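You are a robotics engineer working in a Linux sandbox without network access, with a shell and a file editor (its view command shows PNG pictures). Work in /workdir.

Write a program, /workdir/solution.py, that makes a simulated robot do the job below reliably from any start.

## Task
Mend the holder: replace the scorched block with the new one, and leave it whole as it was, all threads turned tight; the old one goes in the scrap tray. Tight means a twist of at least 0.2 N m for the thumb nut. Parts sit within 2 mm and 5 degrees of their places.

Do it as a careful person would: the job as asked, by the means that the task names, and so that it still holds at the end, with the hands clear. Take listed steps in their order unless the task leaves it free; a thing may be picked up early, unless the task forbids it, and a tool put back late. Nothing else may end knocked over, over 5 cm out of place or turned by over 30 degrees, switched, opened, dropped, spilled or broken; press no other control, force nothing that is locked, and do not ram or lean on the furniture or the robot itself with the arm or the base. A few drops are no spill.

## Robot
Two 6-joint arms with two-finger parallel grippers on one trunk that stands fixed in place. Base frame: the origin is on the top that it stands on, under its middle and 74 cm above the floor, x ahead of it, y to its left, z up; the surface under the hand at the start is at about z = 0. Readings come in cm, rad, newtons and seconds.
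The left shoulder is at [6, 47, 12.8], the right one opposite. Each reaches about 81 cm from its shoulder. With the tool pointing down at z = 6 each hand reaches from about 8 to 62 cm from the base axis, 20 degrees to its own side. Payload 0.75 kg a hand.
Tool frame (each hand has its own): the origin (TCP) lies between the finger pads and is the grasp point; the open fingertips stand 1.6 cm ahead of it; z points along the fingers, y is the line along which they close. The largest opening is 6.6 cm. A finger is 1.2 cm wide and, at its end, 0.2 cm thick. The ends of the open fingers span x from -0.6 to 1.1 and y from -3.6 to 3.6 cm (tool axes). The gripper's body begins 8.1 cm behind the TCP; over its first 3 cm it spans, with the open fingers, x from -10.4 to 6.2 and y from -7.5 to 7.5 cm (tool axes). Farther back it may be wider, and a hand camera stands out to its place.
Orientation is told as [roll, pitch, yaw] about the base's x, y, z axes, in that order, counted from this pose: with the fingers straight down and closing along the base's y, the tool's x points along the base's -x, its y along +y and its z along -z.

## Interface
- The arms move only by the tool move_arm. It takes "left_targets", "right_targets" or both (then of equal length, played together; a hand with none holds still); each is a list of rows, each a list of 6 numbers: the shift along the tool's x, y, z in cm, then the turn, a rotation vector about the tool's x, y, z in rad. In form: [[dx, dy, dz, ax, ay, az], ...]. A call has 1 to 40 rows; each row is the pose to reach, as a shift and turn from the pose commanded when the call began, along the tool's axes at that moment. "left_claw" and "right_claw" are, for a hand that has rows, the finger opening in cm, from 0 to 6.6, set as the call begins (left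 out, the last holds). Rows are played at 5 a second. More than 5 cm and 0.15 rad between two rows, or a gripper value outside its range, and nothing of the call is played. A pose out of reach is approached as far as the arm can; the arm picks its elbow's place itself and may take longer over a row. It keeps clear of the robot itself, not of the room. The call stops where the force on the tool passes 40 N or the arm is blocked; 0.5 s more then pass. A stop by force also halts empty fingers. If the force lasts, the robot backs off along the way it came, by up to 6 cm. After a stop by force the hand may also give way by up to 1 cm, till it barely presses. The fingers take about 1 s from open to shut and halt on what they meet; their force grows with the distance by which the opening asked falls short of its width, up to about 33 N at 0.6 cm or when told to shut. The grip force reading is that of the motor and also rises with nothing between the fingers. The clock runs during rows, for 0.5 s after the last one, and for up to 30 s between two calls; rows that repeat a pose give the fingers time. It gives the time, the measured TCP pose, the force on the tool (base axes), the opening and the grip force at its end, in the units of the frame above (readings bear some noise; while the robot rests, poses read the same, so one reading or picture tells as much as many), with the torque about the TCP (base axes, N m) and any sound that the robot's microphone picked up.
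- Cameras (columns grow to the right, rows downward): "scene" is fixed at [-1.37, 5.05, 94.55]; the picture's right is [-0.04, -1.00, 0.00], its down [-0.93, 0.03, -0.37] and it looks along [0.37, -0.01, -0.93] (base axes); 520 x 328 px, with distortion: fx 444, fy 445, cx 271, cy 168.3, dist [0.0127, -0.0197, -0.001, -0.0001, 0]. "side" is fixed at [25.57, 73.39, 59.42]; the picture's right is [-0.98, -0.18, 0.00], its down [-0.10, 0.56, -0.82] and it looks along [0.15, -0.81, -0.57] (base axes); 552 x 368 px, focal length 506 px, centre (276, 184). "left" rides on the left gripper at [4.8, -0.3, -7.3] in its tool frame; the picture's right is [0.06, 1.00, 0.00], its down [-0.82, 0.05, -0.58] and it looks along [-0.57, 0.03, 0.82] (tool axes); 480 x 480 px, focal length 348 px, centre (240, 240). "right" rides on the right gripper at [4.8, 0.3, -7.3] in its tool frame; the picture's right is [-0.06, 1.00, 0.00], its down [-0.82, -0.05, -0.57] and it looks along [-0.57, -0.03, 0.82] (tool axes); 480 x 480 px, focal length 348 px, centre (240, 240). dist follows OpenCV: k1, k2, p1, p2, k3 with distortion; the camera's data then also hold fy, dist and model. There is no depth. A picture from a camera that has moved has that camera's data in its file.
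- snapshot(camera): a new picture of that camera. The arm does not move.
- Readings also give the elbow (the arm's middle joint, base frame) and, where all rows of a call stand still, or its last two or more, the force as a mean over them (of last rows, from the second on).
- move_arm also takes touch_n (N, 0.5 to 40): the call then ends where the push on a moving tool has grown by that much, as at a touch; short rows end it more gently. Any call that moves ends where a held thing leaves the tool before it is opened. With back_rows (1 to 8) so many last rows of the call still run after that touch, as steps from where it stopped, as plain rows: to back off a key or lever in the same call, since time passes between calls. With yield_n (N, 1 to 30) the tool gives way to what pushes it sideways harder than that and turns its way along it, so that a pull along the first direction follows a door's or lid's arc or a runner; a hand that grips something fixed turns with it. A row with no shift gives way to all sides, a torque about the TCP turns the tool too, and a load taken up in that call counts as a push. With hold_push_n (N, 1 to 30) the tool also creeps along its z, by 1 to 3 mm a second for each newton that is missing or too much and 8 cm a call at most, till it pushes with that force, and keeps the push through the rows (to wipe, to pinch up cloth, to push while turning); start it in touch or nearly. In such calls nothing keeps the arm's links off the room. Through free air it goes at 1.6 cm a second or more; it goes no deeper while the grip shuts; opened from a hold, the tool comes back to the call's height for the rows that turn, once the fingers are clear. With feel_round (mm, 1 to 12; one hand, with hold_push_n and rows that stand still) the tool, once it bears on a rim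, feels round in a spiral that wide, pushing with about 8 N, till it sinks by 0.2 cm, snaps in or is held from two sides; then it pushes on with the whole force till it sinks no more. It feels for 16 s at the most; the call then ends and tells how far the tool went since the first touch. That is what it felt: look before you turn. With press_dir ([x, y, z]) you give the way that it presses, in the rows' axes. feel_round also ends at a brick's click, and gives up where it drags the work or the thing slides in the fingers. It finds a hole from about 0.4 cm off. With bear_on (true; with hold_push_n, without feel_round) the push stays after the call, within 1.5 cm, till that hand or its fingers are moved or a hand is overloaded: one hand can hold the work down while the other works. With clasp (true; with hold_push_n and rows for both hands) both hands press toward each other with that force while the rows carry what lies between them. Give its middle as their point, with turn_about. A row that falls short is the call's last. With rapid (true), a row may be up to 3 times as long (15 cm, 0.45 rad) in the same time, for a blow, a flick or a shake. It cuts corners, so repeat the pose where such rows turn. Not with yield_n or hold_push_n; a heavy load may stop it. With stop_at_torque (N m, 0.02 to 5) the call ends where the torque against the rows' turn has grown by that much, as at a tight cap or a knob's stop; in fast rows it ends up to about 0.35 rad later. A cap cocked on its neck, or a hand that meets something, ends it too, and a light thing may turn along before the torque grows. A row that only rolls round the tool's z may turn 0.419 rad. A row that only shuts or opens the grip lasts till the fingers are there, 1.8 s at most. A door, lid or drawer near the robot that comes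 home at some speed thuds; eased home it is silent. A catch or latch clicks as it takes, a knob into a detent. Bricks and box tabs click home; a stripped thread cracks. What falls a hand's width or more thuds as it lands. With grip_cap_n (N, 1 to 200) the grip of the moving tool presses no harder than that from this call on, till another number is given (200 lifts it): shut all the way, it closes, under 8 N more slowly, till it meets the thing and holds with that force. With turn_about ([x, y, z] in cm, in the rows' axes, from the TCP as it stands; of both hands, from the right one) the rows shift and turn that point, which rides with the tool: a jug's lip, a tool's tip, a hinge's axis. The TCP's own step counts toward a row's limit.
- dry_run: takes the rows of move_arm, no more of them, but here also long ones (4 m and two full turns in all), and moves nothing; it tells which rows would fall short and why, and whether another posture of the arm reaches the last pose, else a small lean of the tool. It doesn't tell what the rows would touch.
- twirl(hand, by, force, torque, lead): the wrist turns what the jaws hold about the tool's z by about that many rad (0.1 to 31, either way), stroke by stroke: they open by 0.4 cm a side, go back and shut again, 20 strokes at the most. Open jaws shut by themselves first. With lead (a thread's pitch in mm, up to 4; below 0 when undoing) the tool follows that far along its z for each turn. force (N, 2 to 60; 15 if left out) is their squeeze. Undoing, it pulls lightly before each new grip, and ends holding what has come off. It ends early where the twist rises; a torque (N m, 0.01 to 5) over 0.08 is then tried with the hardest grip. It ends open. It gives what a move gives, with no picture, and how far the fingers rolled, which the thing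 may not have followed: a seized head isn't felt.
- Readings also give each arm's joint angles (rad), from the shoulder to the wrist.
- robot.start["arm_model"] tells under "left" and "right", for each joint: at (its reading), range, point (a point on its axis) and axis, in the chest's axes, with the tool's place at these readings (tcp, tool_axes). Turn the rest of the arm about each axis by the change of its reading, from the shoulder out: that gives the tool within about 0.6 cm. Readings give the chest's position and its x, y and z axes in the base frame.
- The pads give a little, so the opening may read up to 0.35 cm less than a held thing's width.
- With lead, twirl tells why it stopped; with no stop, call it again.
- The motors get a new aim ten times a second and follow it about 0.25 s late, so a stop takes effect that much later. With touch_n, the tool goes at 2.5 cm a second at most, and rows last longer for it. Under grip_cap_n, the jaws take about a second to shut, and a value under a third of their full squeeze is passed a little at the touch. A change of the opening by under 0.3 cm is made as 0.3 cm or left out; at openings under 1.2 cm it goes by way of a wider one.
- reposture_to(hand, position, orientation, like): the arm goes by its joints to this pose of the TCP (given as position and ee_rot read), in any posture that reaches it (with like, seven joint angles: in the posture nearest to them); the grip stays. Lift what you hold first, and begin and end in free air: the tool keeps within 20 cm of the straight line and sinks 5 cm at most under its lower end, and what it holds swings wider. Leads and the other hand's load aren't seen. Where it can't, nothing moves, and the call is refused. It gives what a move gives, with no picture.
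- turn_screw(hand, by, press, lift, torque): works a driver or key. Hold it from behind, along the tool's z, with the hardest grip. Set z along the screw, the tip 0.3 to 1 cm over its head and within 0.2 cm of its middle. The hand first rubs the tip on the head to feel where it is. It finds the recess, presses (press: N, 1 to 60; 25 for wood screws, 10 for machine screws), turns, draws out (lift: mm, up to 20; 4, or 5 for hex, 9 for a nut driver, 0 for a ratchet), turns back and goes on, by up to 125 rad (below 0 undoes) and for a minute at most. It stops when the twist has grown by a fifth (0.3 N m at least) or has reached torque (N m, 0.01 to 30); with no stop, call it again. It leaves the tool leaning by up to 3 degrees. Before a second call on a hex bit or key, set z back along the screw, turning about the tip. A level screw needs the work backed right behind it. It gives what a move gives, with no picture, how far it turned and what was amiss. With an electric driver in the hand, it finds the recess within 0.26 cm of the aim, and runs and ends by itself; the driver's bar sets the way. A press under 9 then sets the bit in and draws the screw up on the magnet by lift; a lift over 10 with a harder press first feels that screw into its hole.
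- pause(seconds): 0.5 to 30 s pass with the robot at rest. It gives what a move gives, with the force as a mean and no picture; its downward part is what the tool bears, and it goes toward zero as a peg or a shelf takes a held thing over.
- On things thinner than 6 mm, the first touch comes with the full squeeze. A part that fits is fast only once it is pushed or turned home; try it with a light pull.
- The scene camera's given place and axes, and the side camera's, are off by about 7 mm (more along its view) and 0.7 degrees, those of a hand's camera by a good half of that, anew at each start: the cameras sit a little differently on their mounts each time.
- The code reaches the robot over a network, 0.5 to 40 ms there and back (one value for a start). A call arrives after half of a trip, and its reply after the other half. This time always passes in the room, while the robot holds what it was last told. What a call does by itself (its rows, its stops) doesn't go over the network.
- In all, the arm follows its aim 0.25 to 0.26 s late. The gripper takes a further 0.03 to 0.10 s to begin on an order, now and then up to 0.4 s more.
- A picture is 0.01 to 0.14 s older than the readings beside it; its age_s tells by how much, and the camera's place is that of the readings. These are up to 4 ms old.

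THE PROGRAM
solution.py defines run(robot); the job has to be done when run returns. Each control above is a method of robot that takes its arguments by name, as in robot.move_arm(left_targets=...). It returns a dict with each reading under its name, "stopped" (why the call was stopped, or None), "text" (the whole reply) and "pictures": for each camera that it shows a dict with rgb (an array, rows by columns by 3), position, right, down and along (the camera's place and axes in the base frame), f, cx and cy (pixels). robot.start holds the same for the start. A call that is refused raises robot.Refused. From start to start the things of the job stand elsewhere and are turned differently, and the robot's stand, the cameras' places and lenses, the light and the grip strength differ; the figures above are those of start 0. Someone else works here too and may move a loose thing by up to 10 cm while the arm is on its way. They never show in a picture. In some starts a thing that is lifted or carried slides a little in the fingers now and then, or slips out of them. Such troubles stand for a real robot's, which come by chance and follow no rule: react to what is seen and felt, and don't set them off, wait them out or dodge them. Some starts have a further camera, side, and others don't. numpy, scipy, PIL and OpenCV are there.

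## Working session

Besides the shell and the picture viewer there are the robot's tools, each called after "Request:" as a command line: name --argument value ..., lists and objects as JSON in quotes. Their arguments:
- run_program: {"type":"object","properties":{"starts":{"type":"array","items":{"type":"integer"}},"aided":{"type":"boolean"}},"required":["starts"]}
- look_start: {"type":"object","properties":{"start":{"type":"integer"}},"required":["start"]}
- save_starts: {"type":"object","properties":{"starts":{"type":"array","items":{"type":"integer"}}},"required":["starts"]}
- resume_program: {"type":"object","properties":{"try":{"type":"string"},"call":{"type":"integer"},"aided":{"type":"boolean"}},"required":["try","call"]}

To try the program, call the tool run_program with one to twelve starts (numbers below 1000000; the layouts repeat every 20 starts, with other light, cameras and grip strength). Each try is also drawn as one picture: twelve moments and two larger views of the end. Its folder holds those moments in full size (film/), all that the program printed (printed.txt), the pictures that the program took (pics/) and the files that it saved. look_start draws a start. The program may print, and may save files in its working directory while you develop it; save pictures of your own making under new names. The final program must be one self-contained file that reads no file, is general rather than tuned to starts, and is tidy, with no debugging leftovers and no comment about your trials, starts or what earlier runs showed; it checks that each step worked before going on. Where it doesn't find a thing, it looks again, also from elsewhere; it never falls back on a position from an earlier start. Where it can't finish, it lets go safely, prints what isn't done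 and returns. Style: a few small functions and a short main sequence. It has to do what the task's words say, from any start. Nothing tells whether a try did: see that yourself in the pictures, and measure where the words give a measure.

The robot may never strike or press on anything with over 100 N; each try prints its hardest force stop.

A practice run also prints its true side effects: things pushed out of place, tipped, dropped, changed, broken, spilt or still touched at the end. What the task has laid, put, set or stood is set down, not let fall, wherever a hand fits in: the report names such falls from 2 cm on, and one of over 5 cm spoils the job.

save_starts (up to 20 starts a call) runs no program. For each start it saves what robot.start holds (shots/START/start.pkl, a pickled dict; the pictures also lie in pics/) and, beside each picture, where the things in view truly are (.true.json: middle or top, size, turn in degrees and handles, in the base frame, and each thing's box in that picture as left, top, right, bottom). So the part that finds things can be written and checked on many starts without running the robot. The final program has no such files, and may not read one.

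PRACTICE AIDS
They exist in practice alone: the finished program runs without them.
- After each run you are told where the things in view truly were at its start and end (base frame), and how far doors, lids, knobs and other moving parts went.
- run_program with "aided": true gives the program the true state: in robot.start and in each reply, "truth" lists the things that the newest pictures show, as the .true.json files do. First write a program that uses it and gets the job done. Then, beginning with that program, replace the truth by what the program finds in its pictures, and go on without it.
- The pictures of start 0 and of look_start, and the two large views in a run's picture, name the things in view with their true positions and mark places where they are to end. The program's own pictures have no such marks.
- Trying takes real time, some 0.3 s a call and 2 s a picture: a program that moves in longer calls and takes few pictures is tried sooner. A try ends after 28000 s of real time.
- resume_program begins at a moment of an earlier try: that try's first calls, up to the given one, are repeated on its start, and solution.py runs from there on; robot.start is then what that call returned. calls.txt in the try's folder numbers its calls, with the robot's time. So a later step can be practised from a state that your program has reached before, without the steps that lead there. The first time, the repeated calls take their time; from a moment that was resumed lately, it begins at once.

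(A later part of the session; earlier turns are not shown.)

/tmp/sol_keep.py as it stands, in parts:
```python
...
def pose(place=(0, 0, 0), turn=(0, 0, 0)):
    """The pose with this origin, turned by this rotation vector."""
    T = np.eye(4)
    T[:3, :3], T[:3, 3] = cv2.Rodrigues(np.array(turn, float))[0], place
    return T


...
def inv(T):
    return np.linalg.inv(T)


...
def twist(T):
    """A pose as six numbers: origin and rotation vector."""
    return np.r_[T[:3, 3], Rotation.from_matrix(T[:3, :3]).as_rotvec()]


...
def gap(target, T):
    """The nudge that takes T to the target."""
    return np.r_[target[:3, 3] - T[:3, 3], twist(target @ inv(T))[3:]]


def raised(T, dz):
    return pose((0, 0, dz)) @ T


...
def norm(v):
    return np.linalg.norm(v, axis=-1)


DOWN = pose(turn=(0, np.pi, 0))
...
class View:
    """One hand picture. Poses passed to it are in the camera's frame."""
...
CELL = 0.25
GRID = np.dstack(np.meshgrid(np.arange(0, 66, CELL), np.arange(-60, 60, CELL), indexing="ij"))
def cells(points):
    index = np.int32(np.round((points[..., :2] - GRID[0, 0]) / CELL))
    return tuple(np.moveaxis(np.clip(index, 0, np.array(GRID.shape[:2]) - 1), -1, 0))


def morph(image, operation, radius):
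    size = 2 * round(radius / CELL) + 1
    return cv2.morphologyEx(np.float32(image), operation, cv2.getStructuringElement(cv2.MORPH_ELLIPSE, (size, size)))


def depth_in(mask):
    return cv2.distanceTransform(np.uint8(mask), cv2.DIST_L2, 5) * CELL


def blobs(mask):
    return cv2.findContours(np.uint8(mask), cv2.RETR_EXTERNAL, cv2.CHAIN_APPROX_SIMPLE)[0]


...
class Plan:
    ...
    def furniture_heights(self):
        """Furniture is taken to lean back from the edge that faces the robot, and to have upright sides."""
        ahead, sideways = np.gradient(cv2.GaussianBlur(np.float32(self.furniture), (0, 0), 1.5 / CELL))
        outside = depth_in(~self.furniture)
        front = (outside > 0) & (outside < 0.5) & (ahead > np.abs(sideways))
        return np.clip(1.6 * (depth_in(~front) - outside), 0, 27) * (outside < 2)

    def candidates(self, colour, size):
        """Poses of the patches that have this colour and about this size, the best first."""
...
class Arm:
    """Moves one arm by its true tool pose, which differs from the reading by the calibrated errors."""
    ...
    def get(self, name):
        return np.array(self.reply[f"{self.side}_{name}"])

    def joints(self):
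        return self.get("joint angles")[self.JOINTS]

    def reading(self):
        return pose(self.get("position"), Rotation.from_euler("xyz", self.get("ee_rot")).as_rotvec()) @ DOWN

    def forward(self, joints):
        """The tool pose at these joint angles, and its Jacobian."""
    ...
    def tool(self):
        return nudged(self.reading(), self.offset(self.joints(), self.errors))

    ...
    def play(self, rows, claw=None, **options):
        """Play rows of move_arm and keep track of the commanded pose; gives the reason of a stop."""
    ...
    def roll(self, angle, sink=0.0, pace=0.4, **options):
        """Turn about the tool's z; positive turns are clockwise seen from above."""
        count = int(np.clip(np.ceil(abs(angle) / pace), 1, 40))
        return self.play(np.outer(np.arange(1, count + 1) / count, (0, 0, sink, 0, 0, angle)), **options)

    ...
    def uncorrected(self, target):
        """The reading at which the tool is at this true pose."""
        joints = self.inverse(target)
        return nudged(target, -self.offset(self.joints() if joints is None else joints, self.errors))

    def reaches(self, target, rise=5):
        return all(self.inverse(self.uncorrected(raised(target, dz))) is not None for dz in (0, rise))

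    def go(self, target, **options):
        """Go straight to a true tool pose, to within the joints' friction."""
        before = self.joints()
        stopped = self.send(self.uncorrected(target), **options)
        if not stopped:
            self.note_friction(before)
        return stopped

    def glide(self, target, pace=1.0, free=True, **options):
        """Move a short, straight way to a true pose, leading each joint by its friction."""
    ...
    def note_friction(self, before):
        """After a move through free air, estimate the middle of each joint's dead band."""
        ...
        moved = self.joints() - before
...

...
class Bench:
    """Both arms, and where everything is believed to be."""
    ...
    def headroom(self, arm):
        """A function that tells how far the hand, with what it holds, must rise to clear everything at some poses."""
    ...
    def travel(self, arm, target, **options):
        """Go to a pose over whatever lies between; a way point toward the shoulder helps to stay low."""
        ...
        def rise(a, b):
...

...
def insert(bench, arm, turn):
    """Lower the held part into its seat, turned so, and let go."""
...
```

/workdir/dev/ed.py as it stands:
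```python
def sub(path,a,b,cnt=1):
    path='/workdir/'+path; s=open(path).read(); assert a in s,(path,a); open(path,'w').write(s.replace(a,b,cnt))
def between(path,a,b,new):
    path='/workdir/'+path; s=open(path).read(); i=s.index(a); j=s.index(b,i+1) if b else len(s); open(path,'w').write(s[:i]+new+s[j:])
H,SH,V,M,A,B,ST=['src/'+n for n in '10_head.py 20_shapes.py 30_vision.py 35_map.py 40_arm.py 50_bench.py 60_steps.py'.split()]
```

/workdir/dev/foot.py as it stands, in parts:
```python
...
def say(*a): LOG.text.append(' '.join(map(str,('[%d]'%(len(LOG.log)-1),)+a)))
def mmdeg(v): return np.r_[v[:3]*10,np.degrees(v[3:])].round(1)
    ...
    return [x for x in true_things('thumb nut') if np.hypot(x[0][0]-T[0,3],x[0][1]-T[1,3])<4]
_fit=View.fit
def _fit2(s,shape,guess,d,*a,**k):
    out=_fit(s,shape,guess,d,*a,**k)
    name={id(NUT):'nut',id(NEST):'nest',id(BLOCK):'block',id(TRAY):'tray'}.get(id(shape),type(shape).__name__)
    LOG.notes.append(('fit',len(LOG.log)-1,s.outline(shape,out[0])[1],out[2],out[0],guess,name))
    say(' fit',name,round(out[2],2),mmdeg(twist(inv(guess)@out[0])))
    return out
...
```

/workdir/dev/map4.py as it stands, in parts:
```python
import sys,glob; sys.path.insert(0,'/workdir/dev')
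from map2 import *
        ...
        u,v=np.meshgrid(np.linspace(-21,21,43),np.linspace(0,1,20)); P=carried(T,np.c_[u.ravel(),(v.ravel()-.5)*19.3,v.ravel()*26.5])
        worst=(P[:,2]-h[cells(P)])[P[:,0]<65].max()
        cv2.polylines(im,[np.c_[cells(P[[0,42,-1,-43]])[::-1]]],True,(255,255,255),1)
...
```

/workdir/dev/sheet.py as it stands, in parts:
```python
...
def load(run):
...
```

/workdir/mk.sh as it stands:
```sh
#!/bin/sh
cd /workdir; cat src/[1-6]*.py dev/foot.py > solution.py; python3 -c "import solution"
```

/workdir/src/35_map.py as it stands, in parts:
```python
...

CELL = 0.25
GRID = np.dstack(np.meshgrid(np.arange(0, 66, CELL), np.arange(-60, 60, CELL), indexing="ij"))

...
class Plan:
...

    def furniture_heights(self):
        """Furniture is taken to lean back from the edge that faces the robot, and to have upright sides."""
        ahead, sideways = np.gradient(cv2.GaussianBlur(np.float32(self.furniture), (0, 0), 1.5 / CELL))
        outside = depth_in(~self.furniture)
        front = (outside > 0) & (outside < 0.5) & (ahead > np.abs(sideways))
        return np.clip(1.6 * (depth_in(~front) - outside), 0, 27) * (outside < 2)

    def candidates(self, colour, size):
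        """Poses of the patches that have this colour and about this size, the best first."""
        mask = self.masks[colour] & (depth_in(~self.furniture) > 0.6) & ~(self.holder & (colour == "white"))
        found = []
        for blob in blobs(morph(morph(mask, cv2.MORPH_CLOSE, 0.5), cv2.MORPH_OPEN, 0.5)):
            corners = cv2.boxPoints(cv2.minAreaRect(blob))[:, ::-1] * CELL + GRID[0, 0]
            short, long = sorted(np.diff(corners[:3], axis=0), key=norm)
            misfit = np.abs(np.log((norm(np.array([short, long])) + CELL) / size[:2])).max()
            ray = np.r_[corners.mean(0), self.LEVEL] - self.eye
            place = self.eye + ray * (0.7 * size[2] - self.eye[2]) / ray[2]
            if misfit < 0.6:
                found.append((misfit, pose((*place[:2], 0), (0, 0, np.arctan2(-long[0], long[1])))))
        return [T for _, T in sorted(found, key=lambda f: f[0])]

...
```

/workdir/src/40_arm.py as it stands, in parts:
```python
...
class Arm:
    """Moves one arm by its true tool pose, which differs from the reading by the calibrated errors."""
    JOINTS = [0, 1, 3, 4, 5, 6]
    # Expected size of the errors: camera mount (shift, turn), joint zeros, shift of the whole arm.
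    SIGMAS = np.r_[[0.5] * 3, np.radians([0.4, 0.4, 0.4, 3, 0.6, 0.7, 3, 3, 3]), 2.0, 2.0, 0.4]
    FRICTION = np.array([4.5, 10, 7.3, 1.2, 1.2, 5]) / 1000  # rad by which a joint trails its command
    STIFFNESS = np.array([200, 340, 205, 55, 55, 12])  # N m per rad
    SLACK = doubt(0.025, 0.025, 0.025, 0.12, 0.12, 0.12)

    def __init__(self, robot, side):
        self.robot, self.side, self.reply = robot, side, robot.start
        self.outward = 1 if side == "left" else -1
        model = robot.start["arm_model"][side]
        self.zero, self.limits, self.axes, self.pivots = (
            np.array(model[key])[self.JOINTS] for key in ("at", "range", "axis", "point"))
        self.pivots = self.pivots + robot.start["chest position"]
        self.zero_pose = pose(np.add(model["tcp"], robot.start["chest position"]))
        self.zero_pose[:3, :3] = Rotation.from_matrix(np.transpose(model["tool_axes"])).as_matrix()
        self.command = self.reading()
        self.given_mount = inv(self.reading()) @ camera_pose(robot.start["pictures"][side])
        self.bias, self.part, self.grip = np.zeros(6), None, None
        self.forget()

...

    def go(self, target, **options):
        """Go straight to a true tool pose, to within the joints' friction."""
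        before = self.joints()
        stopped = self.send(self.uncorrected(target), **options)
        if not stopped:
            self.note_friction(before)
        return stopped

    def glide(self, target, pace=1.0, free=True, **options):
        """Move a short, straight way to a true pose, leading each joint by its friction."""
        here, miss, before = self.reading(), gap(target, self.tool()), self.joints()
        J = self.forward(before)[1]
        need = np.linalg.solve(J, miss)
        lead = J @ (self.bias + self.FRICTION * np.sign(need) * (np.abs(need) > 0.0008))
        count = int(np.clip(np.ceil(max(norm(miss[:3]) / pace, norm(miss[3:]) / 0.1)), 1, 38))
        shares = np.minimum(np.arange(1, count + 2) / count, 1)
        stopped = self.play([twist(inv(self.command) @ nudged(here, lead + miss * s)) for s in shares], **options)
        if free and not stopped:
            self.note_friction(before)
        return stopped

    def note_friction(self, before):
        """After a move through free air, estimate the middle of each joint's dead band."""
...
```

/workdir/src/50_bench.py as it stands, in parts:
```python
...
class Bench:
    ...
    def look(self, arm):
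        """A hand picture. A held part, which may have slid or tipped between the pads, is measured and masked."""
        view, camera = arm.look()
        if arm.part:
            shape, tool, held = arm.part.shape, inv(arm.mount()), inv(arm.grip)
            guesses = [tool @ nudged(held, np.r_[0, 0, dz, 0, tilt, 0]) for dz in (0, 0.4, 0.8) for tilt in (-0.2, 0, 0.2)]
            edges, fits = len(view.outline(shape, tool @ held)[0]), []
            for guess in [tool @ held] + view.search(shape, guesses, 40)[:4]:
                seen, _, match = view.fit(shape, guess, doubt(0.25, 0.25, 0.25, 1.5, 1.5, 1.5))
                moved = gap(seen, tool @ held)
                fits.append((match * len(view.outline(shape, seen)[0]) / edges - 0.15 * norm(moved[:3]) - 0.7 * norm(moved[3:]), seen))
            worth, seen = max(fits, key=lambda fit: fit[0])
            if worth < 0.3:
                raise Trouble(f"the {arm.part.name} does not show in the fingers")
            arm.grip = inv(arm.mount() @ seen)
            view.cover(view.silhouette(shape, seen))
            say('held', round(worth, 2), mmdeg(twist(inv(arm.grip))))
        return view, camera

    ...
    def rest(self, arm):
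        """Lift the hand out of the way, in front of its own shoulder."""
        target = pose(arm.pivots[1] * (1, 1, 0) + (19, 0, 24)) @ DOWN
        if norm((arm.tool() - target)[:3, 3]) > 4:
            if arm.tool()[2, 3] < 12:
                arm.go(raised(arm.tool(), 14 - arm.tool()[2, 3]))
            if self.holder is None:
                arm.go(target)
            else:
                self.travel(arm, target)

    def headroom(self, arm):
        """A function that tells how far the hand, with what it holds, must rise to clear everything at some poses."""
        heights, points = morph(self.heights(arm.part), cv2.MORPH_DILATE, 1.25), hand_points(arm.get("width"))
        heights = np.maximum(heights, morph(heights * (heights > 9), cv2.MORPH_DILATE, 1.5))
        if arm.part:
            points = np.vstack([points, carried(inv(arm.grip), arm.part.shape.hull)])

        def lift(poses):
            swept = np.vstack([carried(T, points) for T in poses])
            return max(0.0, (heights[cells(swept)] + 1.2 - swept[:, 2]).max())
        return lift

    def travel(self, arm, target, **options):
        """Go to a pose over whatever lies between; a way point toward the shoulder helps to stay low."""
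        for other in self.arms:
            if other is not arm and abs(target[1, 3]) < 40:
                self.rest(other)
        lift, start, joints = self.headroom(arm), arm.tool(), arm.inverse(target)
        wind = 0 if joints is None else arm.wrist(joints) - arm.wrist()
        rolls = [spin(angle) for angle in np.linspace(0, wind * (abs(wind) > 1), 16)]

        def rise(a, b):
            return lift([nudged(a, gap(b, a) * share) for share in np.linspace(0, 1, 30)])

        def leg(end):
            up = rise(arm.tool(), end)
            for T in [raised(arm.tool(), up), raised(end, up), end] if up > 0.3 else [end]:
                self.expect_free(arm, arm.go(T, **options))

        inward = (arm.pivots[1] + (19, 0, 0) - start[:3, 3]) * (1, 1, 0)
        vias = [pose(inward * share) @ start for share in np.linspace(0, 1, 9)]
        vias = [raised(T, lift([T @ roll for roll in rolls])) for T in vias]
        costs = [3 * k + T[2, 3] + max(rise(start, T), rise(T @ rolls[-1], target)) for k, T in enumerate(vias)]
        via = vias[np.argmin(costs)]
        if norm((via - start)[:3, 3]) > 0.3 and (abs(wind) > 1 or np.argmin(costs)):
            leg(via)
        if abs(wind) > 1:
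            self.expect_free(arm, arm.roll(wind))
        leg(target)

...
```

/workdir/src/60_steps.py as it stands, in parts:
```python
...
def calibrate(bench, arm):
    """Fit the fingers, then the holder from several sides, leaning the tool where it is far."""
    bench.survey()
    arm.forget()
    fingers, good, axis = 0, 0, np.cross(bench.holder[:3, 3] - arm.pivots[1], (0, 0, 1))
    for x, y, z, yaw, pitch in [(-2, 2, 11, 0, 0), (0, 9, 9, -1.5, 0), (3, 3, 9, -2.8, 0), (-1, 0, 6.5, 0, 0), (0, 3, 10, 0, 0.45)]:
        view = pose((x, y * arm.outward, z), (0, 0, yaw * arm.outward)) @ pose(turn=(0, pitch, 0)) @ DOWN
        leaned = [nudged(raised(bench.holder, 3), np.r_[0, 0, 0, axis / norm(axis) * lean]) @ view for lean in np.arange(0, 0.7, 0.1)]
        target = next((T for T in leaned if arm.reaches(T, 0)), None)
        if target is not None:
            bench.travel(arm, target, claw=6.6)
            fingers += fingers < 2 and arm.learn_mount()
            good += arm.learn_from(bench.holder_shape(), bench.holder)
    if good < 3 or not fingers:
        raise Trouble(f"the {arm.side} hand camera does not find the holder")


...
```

```bash
cd /workdir; cat > dev/settles.py <<'EOF'
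import sys,glob,pickle,numpy as np,itertools
for d in sorted(sum([glob.glob(f'/workdir/runs/{int(a):03d}_*') for a in sys.argv[1:]],[])):
    log=pickle.load(open(d+'/log.pkl','rb'))
    for s in('left','right'):
        runs=[len(list(g)) for key,g in itertools.groupby(log,key=lambda e:e[1].get('touch_n')==12 and s+'_targets' in e[1]) if key]
        if runs: print(d[-7:],s[0],'n',len(runs),'mean %.1f'%np.mean(runs),'>=8:',sum(r>=8 for r in runs),end=' | ')
    print()
EOF
python3 dev/settles.py 18
cat > /tmp/fr.py <<'EOF'
import sys,glob,pickle,numpy as np
src=''.join(open(f).read() for f in sorted(glob.glob('/workdir/src/[1-5]*.py'))); exec(src)
np.set_printoptions(precision=1,suppress=True,linewidth=170)
class Fake:
    def __init__(s,log): s.start=log[0][2]
    def move_arm(s,**k): return s.now
for d in sorted(glob.glob('/workdir/runs/018_*')):
    log=pickle.load(open(d+'/log.pkl','rb')); r=Fake(log); arms={s:Arm(r,s) for s in('left','right')}; prev={}; F={s:[[] for _ in range(6)] for s in arms}
    for n,k,o in log:
        if n!='move_arm': continue
        s='left' if 'left_targets' in k else 'right'; a=arms[s]; r.now=o; q0=a.joints(); st=a.play(k[s+'_targets'])
        if st or k.get('touch_n')!=12: prev[s]=None; continue
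        q=a.joints(); lag=np.linalg.solve(a.forward(q)[1],gap(a.command,a.reading())); se=np.sign(q-q0)*(np.abs(q-q0)>0.0025)
        if prev.get(s) is not None:
            for j in range(6):
                if se[j]*prev[s][1][j]<0: F[s][j].append((lag[j]-prev[s][0][j])*se[j]/2*1000)
        prev[s]=(lag,se)
    print(d[-7:],*[str(np.array([np.median(f) if f else np.nan for f in F[s]]))+str([len(f) for f in F[s]]) for s in F])
EOF
python3 /tmp/fr.py
```

```text
start24 l n 39 mean 2.7 >=8: 2 | start24 r n 2 mean 3.0 >=8: 0 | 
start31 l n 13 mean 2.5 >=8: 0 | start31 r n 8 mean 3.4 >=8: 1 | 
start40 l n 21 mean 2.3 >=8: 0 | 
start41 l n 24 mean 3.4 >=8: 2 | start41 r n 20 mean 3.4 >=8: 1 | 
start42 l n 22 mean 2.9 >=8: 1 | start42 r n 23 mean 3.0 >=8: 1 | 
start43 l n 45 mean 2.9 >=8: 2 | 
start45 l n 29 mean 3.1 >=8: 1 | start45 r n 18 mean 2.9 >=8: 1 | 
start47 l n 19 mean 2.7 >=8: 0 | start47 r n 19 mean 2.6 >=8: 0 | 
start48 l n 19 mean 2.4 >=8: 0 | 
start50 l n 19 mean 2.8 >=8: 1 | start50 r n 25 mean 3.0 >=8: 0 | 
start54 l n 39 mean 2.6 >=8: 1 | start54 r n 2 mean 1.5 >=8: 0 | 
start58 l n 19 mean 2.9 >=8: 1 | start58 r n 24 mean 3.2 >=8: 2 | 
start24 [ 3.9  9.2  6.7  0.1 -0.5  3.4][8, 13, 10, 10, 31, 33] [ nan 13.9  nan  0.8  0.6  2.2][0, 1, 0, 2, 2, 1]
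start31 [3.6 nan 5.7 0.2 0.4 4. ][2, 0, 3, 2, 4, 9] [ nan  nan  5.5 -0.7 -0.2  4.5][0, 0, 11, 8, 5, 7]
start40 [ nan 10.6  6.8  0.1 -0.1  4.3][0, 2, 4, 4, 5, 11] [nan nan nan nan nan nan][0, 0, 0, 0, 0, 0]
start41 [ 3.8  9.5  4.9 -0.1  0.4  4.4][8, 6, 26, 15, 18, 25] [ 3.   nan  6.   0.2 -0.4  3.1][8, 0, 20, 12, 22, 23]
start42 [ 3.8 11.5  6.3 -0.2 -0.9  2.5][8, 1, 20, 13, 16, 13] [ 4.3 11.4  5.4  0.3 -0.4  3.3][2, 2, 14, 13, 18, 29]
start43 [ 3.3  8.9  5.9 -0.4 -1.1  2.5][3, 26, 37, 19, 42, 41] [nan nan nan nan nan nan][0, 0, 0, 0, 0, 0]
start45 [ 3.7 10.7  7.7 -0.4 -0.5  3.7][19, 7, 3, 12, 27, 21] [ nan  9.8  4.6  0.6 -1.9  4.1][0, 2, 23, 8, 21, 13]
start47 [ 3.2 12.4  6.1  0.5 -0.9  3. ][5, 1, 10, 6, 14, 16] [ 3.3 10.   6.3  0.3 -0.2  3.8][7, 1, 13, 5, 17, 19]
start48 [4.1 9.7 6.7 0.7 0.1 3.6][2, 2, 12, 5, 14, 15] [nan nan nan nan nan nan][0, 0, 0, 0, 0, 0]
start50 [ 2.2  nan  5.5  0.2 -1.7  4.2][2, 0, 17, 1, 20, 10] [ 6.2 10.1  6.   0.2 -0.7  3.3][2, 3, 13, 8, 21, 18]
start54 [ 3.4 10.6  5.7  0.3 -0.3  3.7][15, 3, 16, 12, 29, 22] [ nan  nan  nan -0.2  nan  5. ][0, 0, 0, 1, 0, 1]
start58 [ nan  8.4  7.4 -0.7 -0.5  2.9][0, 1, 5, 10, 14, 15] [ 3.6 12.1  5.2  0.5 -1.5  3.6][2, 4, 31, 12, 30, 20]
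```

```bash
cd /workdir; cat > /tmp/e.py <<'EOF'
import sys; sys.path.insert(0,'/workdir/dev')
from ed import *
sub(A,"np.array([4.5, 10, 7.3, 1.2, 1.2, 5])","np.array([3.6, 9.7, 5.8, 0.3, 0.3, 3.6])")
sub(A,'''            self.command = self.reading()
        return stopped

    def send(''','''            self.command, stopped = self.reading(), stopped or "the arm fell short"
        return stopped

    def send(''')
between(A,"    def go(self","    def glide(",'''    def go(self, target, **options):
        """Go straight to a true tool pose, ending up to 1 cm above it; a pose that is too far is drawn in."""
        before, inward = self.joints(), (self.pivots[1] - target[:3, 3]) * (1, 1, 0)
        nearer = (pose(inward / norm(inward) * pull) @ target for pull in range(5))
        target = next((T for T in nearer if self.reaches(T, 0)), target)
        lead = self.forward(before)[1][2] @ self.bias + 0.3
        stopped = self.send(raised(self.uncorrected(target), lead), **options)
        if not stopped:
            self.note_friction(before)
        return stopped

    def bend_elbow(self):
        """A stretched arm no longer follows straight moves, so bring it back by its joints."""
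        if self.joints()[2] < 0.15:
            joints = self.joints() + (0, -0.35, 0.6, 0, -0.25, 0)
            T = self.forward(joints)[0] @ DOWN
            self.reply = self.robot.reposture_to(
                hand=self.side, position=T[:3, 3].tolist(), like=np.insert(joints, 2, 0).tolist(),
                orientation=Rotation.from_matrix(T[:3, :3]).as_euler("xyz").tolist())
            self.command = self.reading()

''')
between(B,"            if arm.tool()[2, 3] < 12:","    def headroom(",'''            if self.holder is None:
                arm.go(raised(arm.tool(), max(0, 20 - arm.tool()[2, 3])))
                arm.go(target)
            else:
                self.travel(arm, target)

''')
sub(B,'''        lift, start, joints = self.headroom''','''        arm.bend_elbow()
        lift, start, joints = self.headroom''')
sub(B,'''        costs = [3 * k + T[2, 3] + max(rise(start, T), rise(T @ rolls[-1], target)) for k, T in enumerate(vias)]''',
'''        costs = [3 * k + T[2, 3] + max(rise(start, T), rise(T @ rolls[-1], target)) for k, T in enumerate(vias)]''')
sub(ST,"for T in leaned if arm.reaches(T, 0))","for T in leaned if arm.reaches(T, 3))")
between(M,"    def furniture_heights(","    def candidates(",'''    def furniture_heights(self):
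        """Furniture is a bin, or a board that leans back from the edge that faces the robot."""
        ahead, sideways = np.gradient(cv2.GaussianBlur(np.float32(self.furniture), (0, 0), 1.5 / CELL))
        outside = depth_in(~self.furniture)
        front = (outside > 0) & (outside < 0.5) & (ahead > np.abs(sideways))
        behind = np.clip(depth_in(~front) - outside, 0, 19) * (outside < 4)
        shown = self.eye[:2] + (GRID - self.eye[:2]) * ((self.eye[2] - self.LEVEL) / (self.eye[2] - 1.4 * behind))[..., None]
        beside = depth_in(~self.furniture & self.seen)[cells(shown)] * (shown[..., 0] < GRID[-1, 0, 0])
        return np.minimum(1.6 * behind, np.where(beside < 1, 27, 10 * (outside < 1)))

''')
EOF
python3 /tmp/e.py; python3 dev/map4.py 18:31 17:24 17:26 17:29 17:33 17:36 17:37 17:39 18:58 18:54 18:50 18:48 18:47 18:45 18:43
```

```text
(no output)
```

View /workdir/view/a.png

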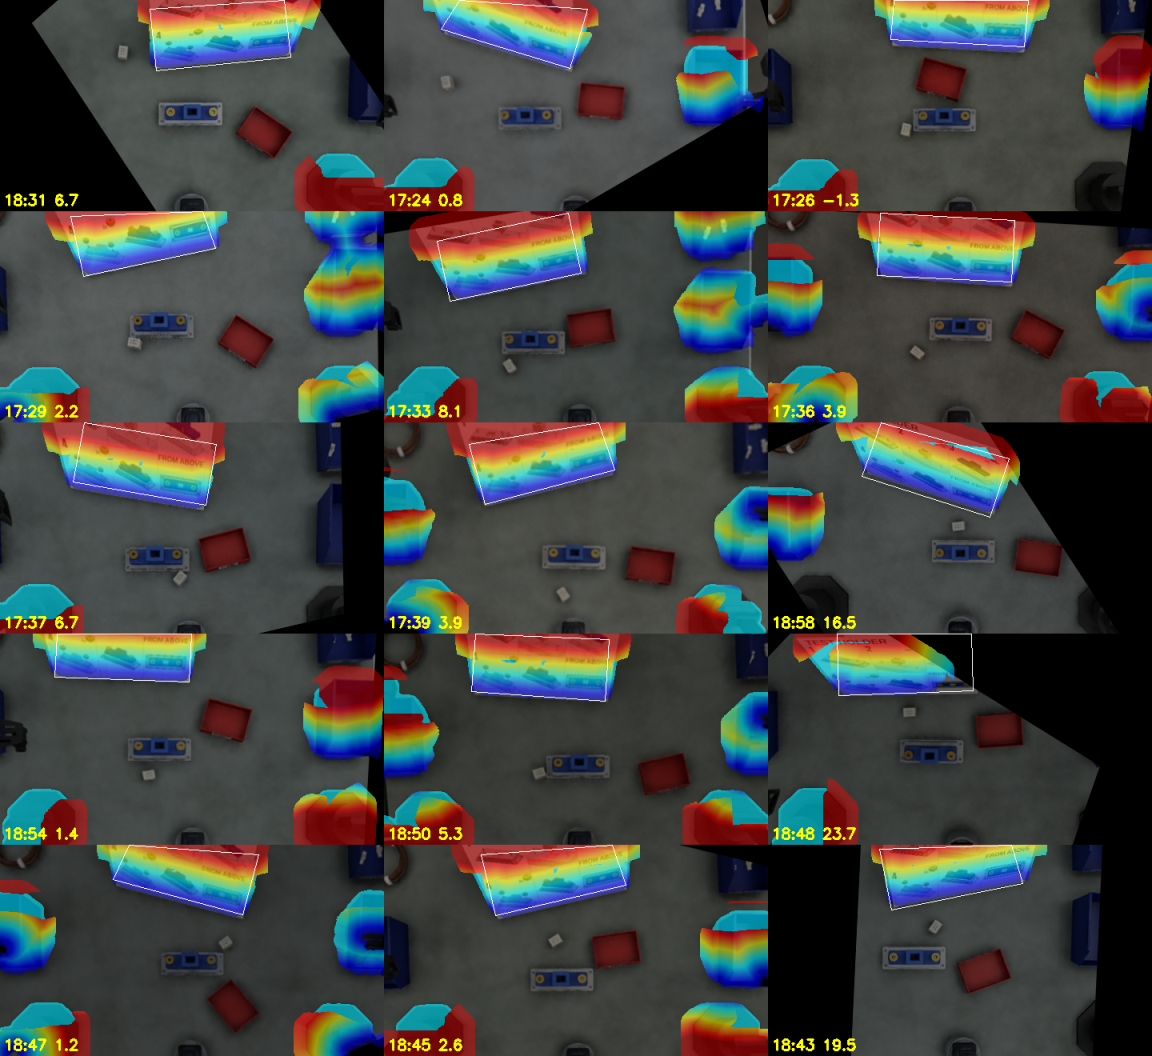

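```bash
cd /workdir; cat > /tmp/e.py <<'EOF'
import sys; sys.path.insert(0,'/workdir/dev')
from ed import *
between(M,"    def furniture_heights(","    def candidates(",'''    def furniture_heights(self):
        """Furniture is as high as a bin, but for the white leaflet, which leans back from its front edge."""
        white = morph(self.masks["white"] & (depth_in(~self.furniture) < 1.2), cv2.MORPH_CLOSE, 1)
        sheet = max(blobs(white), key=cv2.contourArea, default=None)
        if sheet is None or cv2.contourArea(cv2.convexHull(sheet)) * CELL ** 2 < 100:
            return np.minimum(2 * depth_in(self.furniture), 27)
        hull = cv2.approxPolyDP(cv2.convexHull(sheet), 1 / CELL, True)
        corners = hull[:, 0, ::-1] * CELL + GRID[0, 0]
        a, b = max(zip(corners, np.roll(corners, -1, 0)), key=lambda ends: ends[1][1] - ends[0][1])
        along, behind = np.moveaxis((GRID - a) @ np.array([b - a, (b - a)[::-1] * (1, -1)]).T / norm(b - a), -1, 0)
        before, after = (0.7 if depth_in(self.seen)[cells(end)] > 2 else 20 for end in (a, b))
        leaflet = np.clip(1.45 * behind, 0, 27) * (along > -before) * (along < norm(b - a) + after)
        bins = self.furniture & (depth_in(cv2.fillConvexPoly(np.ones_like(white), hull, 0)) > 2.5)
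        return np.maximum(leaflet, 10.5 * bins)

''')
EOF
python3 /tmp/e.py; sed -i 's/worst=(P\[:,2\]-h\[cells(P)\])/worst=(P[:,2]-morph(h,cv2.MORPH_DILATE,1)[cells(P)])/' dev/map4.py; python3 dev/map4.py 18:31 17:24 17:26 17:29 17:33 17:36 17:37 17:39 18:58 18:54 18:50 18:48 18:47 18:45 18:43 18:40 18:41 18:42 16:32 16:35 16:34
```

```text
(no output)
```

View /workdir/view/a.png

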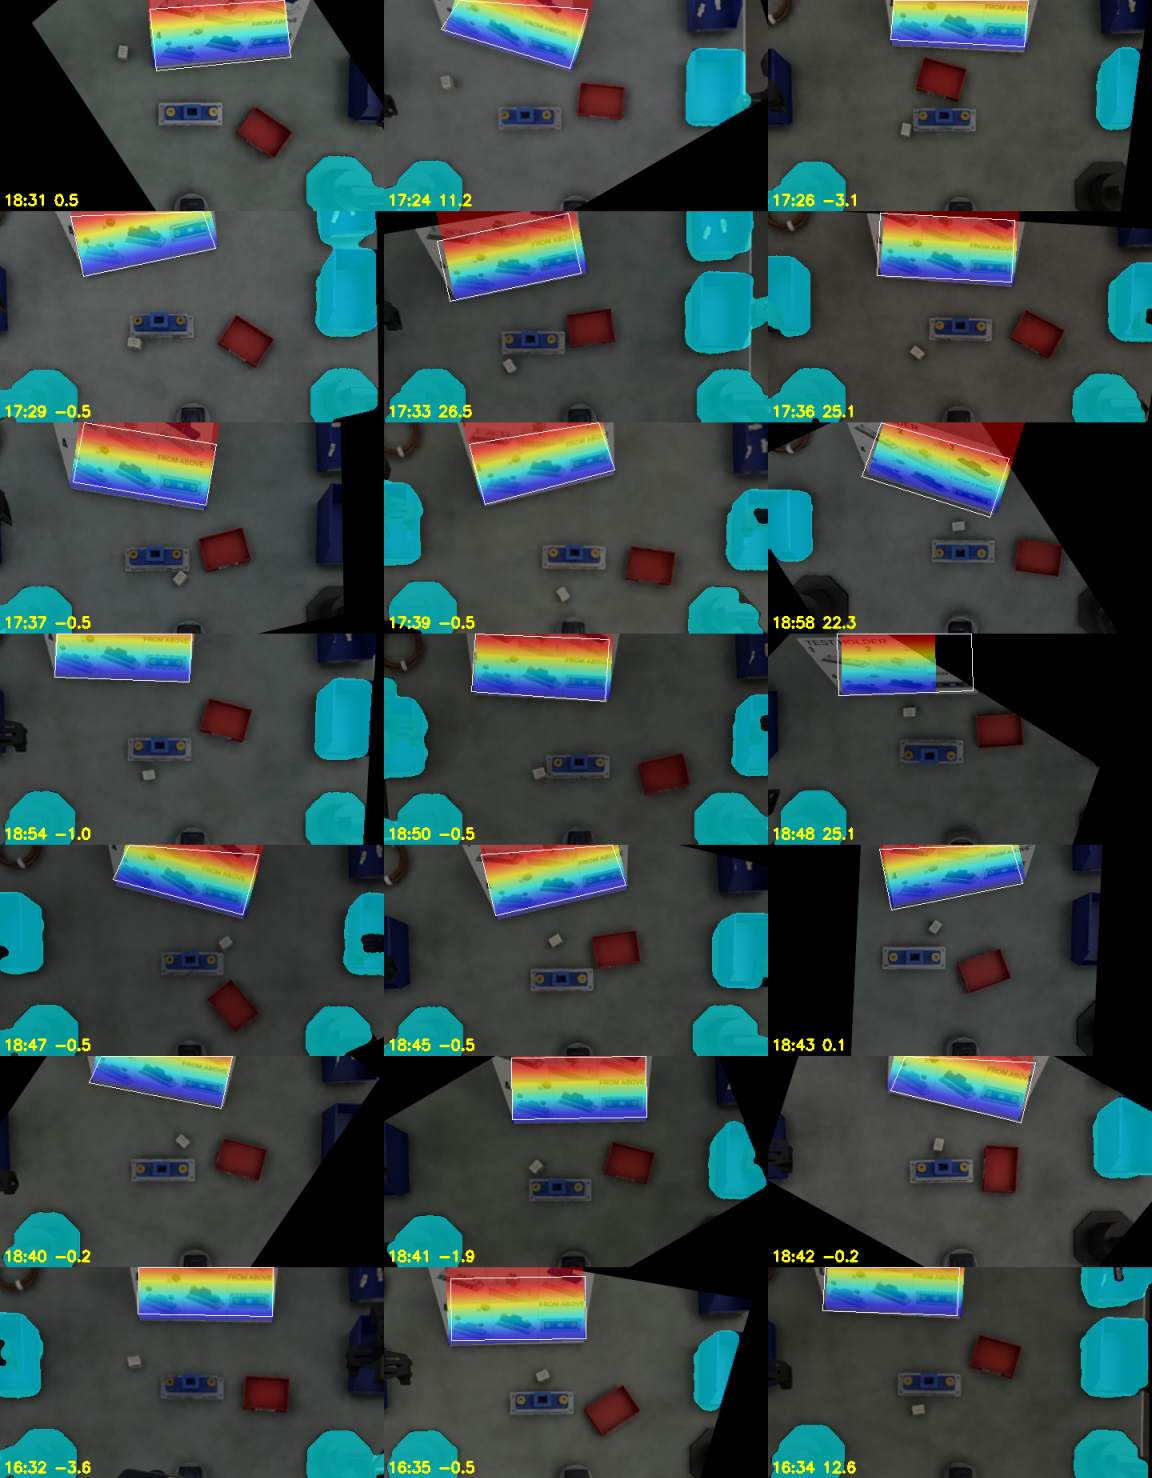

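```bash
cd /workdir; cat > /tmp/e.py <<'EOF'
import sys; sys.path.insert(0,'/workdir/dev')
from ed import *
between(M,"        a, b = max(zip(corners","        bins = self",'''        a, b = max(zip(corners, np.roll(corners, -1, 0)), key=lambda ends: ends[1][1] - ends[0][1])
        along = (b - a) / norm(b - a)
        if depth_in(self.seen)[cells(a)] < depth_in(self.seen)[cells(b)]:
            middle = b - along * max(norm(b - a), LEAFLET_WIDTH) / 2
        else:
            middle = a + along * max(norm(b - a), LEAFLET_WIDTH) / 2
        leaflet = np.clip(1.45 * (GRID - middle) @ (along[1], -along[0]), 0, 27)
        leaflet[np.abs((GRID - middle) @ along) > max(norm(b - a), LEAFLET_WIDTH) / 2 + 1] = 0
''')
sub(M,"CELL = 0.25\n","CELL, LEAFLET_WIDTH = 0.25, 42\n")
sub('dev/foot.py',"    say(' fit',name","    if not a and 'start' not in k and not QUIET: say(' fit',name")
sub('dev/foot.py',"_fit=View.fit\n",'''QUIET=[]
_find=View.find
def _find2(s,shape,guess,*a):
    out=_find(s,shape,guess,*a); say(' find',type(shape).__name__,round(out[2],2),mmdeg(twist(inv(guess)@out[0]))); return out
View.find=_find2
_look=Bench.look
def _look2(s,arm):
    QUIET.append(1)
    try: return _look(s,arm)
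    finally: QUIET.pop()
Bench.look=_look2
_fit=View.fit
''')
sub(B,"say('held', round(worth, 2), mmdeg(twist(inv(arm.grip))))","say('held', round(worth, 2), inv(arm.grip)[:3, 3], np.degrees(inv(arm.grip)[:2, 2]).round(1))")
EOF
python3 /tmp/e.py; python3 - <<'EOF'
import re
s=open('/workdir/dev/map4.py').read()
open('/workdir/dev/map4.py','w').write(s+"print(lab)\n")
EOF
python3 dev/map4.py 18:31 17:24 17:26 17:29 17:33 17:36 17:37 17:39 18:58 18:54 18:50 18:48 18:47 18:45 18:43 18:40 18:41 18:42 16:32 16:35 16:34; ./mk.sh; grep -B12 "TROUBLE" runs/018_start45/trace.txt | cut -c1-120
```

```text
['18:31 0.5', '17:24 11.2', '17:26 -3.1', '17:29 -0.5', '17:33 -0.5', '17:36 -0.5', '17:37 -0.5', '17:39 -0.5', '18:58 22.3', '18:54 -1.0', '18:50 -0.5', '18:48 -0.8', '18:47 -0.5', '18:45 -0.5', '18:43 -0.1', '18:40 -0.2', '18:41 -1.9', '18:42 -0.5', '16:32 -3.6', '16:35 -0.5', '16:34 -0.7']
[292] > survey nest
[298] > pick nest
[298] > scout nest
[302]  fit nest 0.87 [ 1.  -0.  -1.9  0.1 -0.2  0.6]
[302]  share blue 0.92
[302] > straddle nest
[304]  fit nest 0.88 [ 0.9  0.  -2.   0.  -0.2  0.2]
[304]  share blue 0.92
[306]  fit nest 0.27 [-0.7  0.1 -0.1  0.1  0.   0.1]
[306]  share blue 0.58
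[306]  fit nest 0.27 [ 0.5 -0.4 -0.8 -0.  -0.  -2.3]
[306]  share blue 0.58
[306] TROUBLE the nest is not where it was
```

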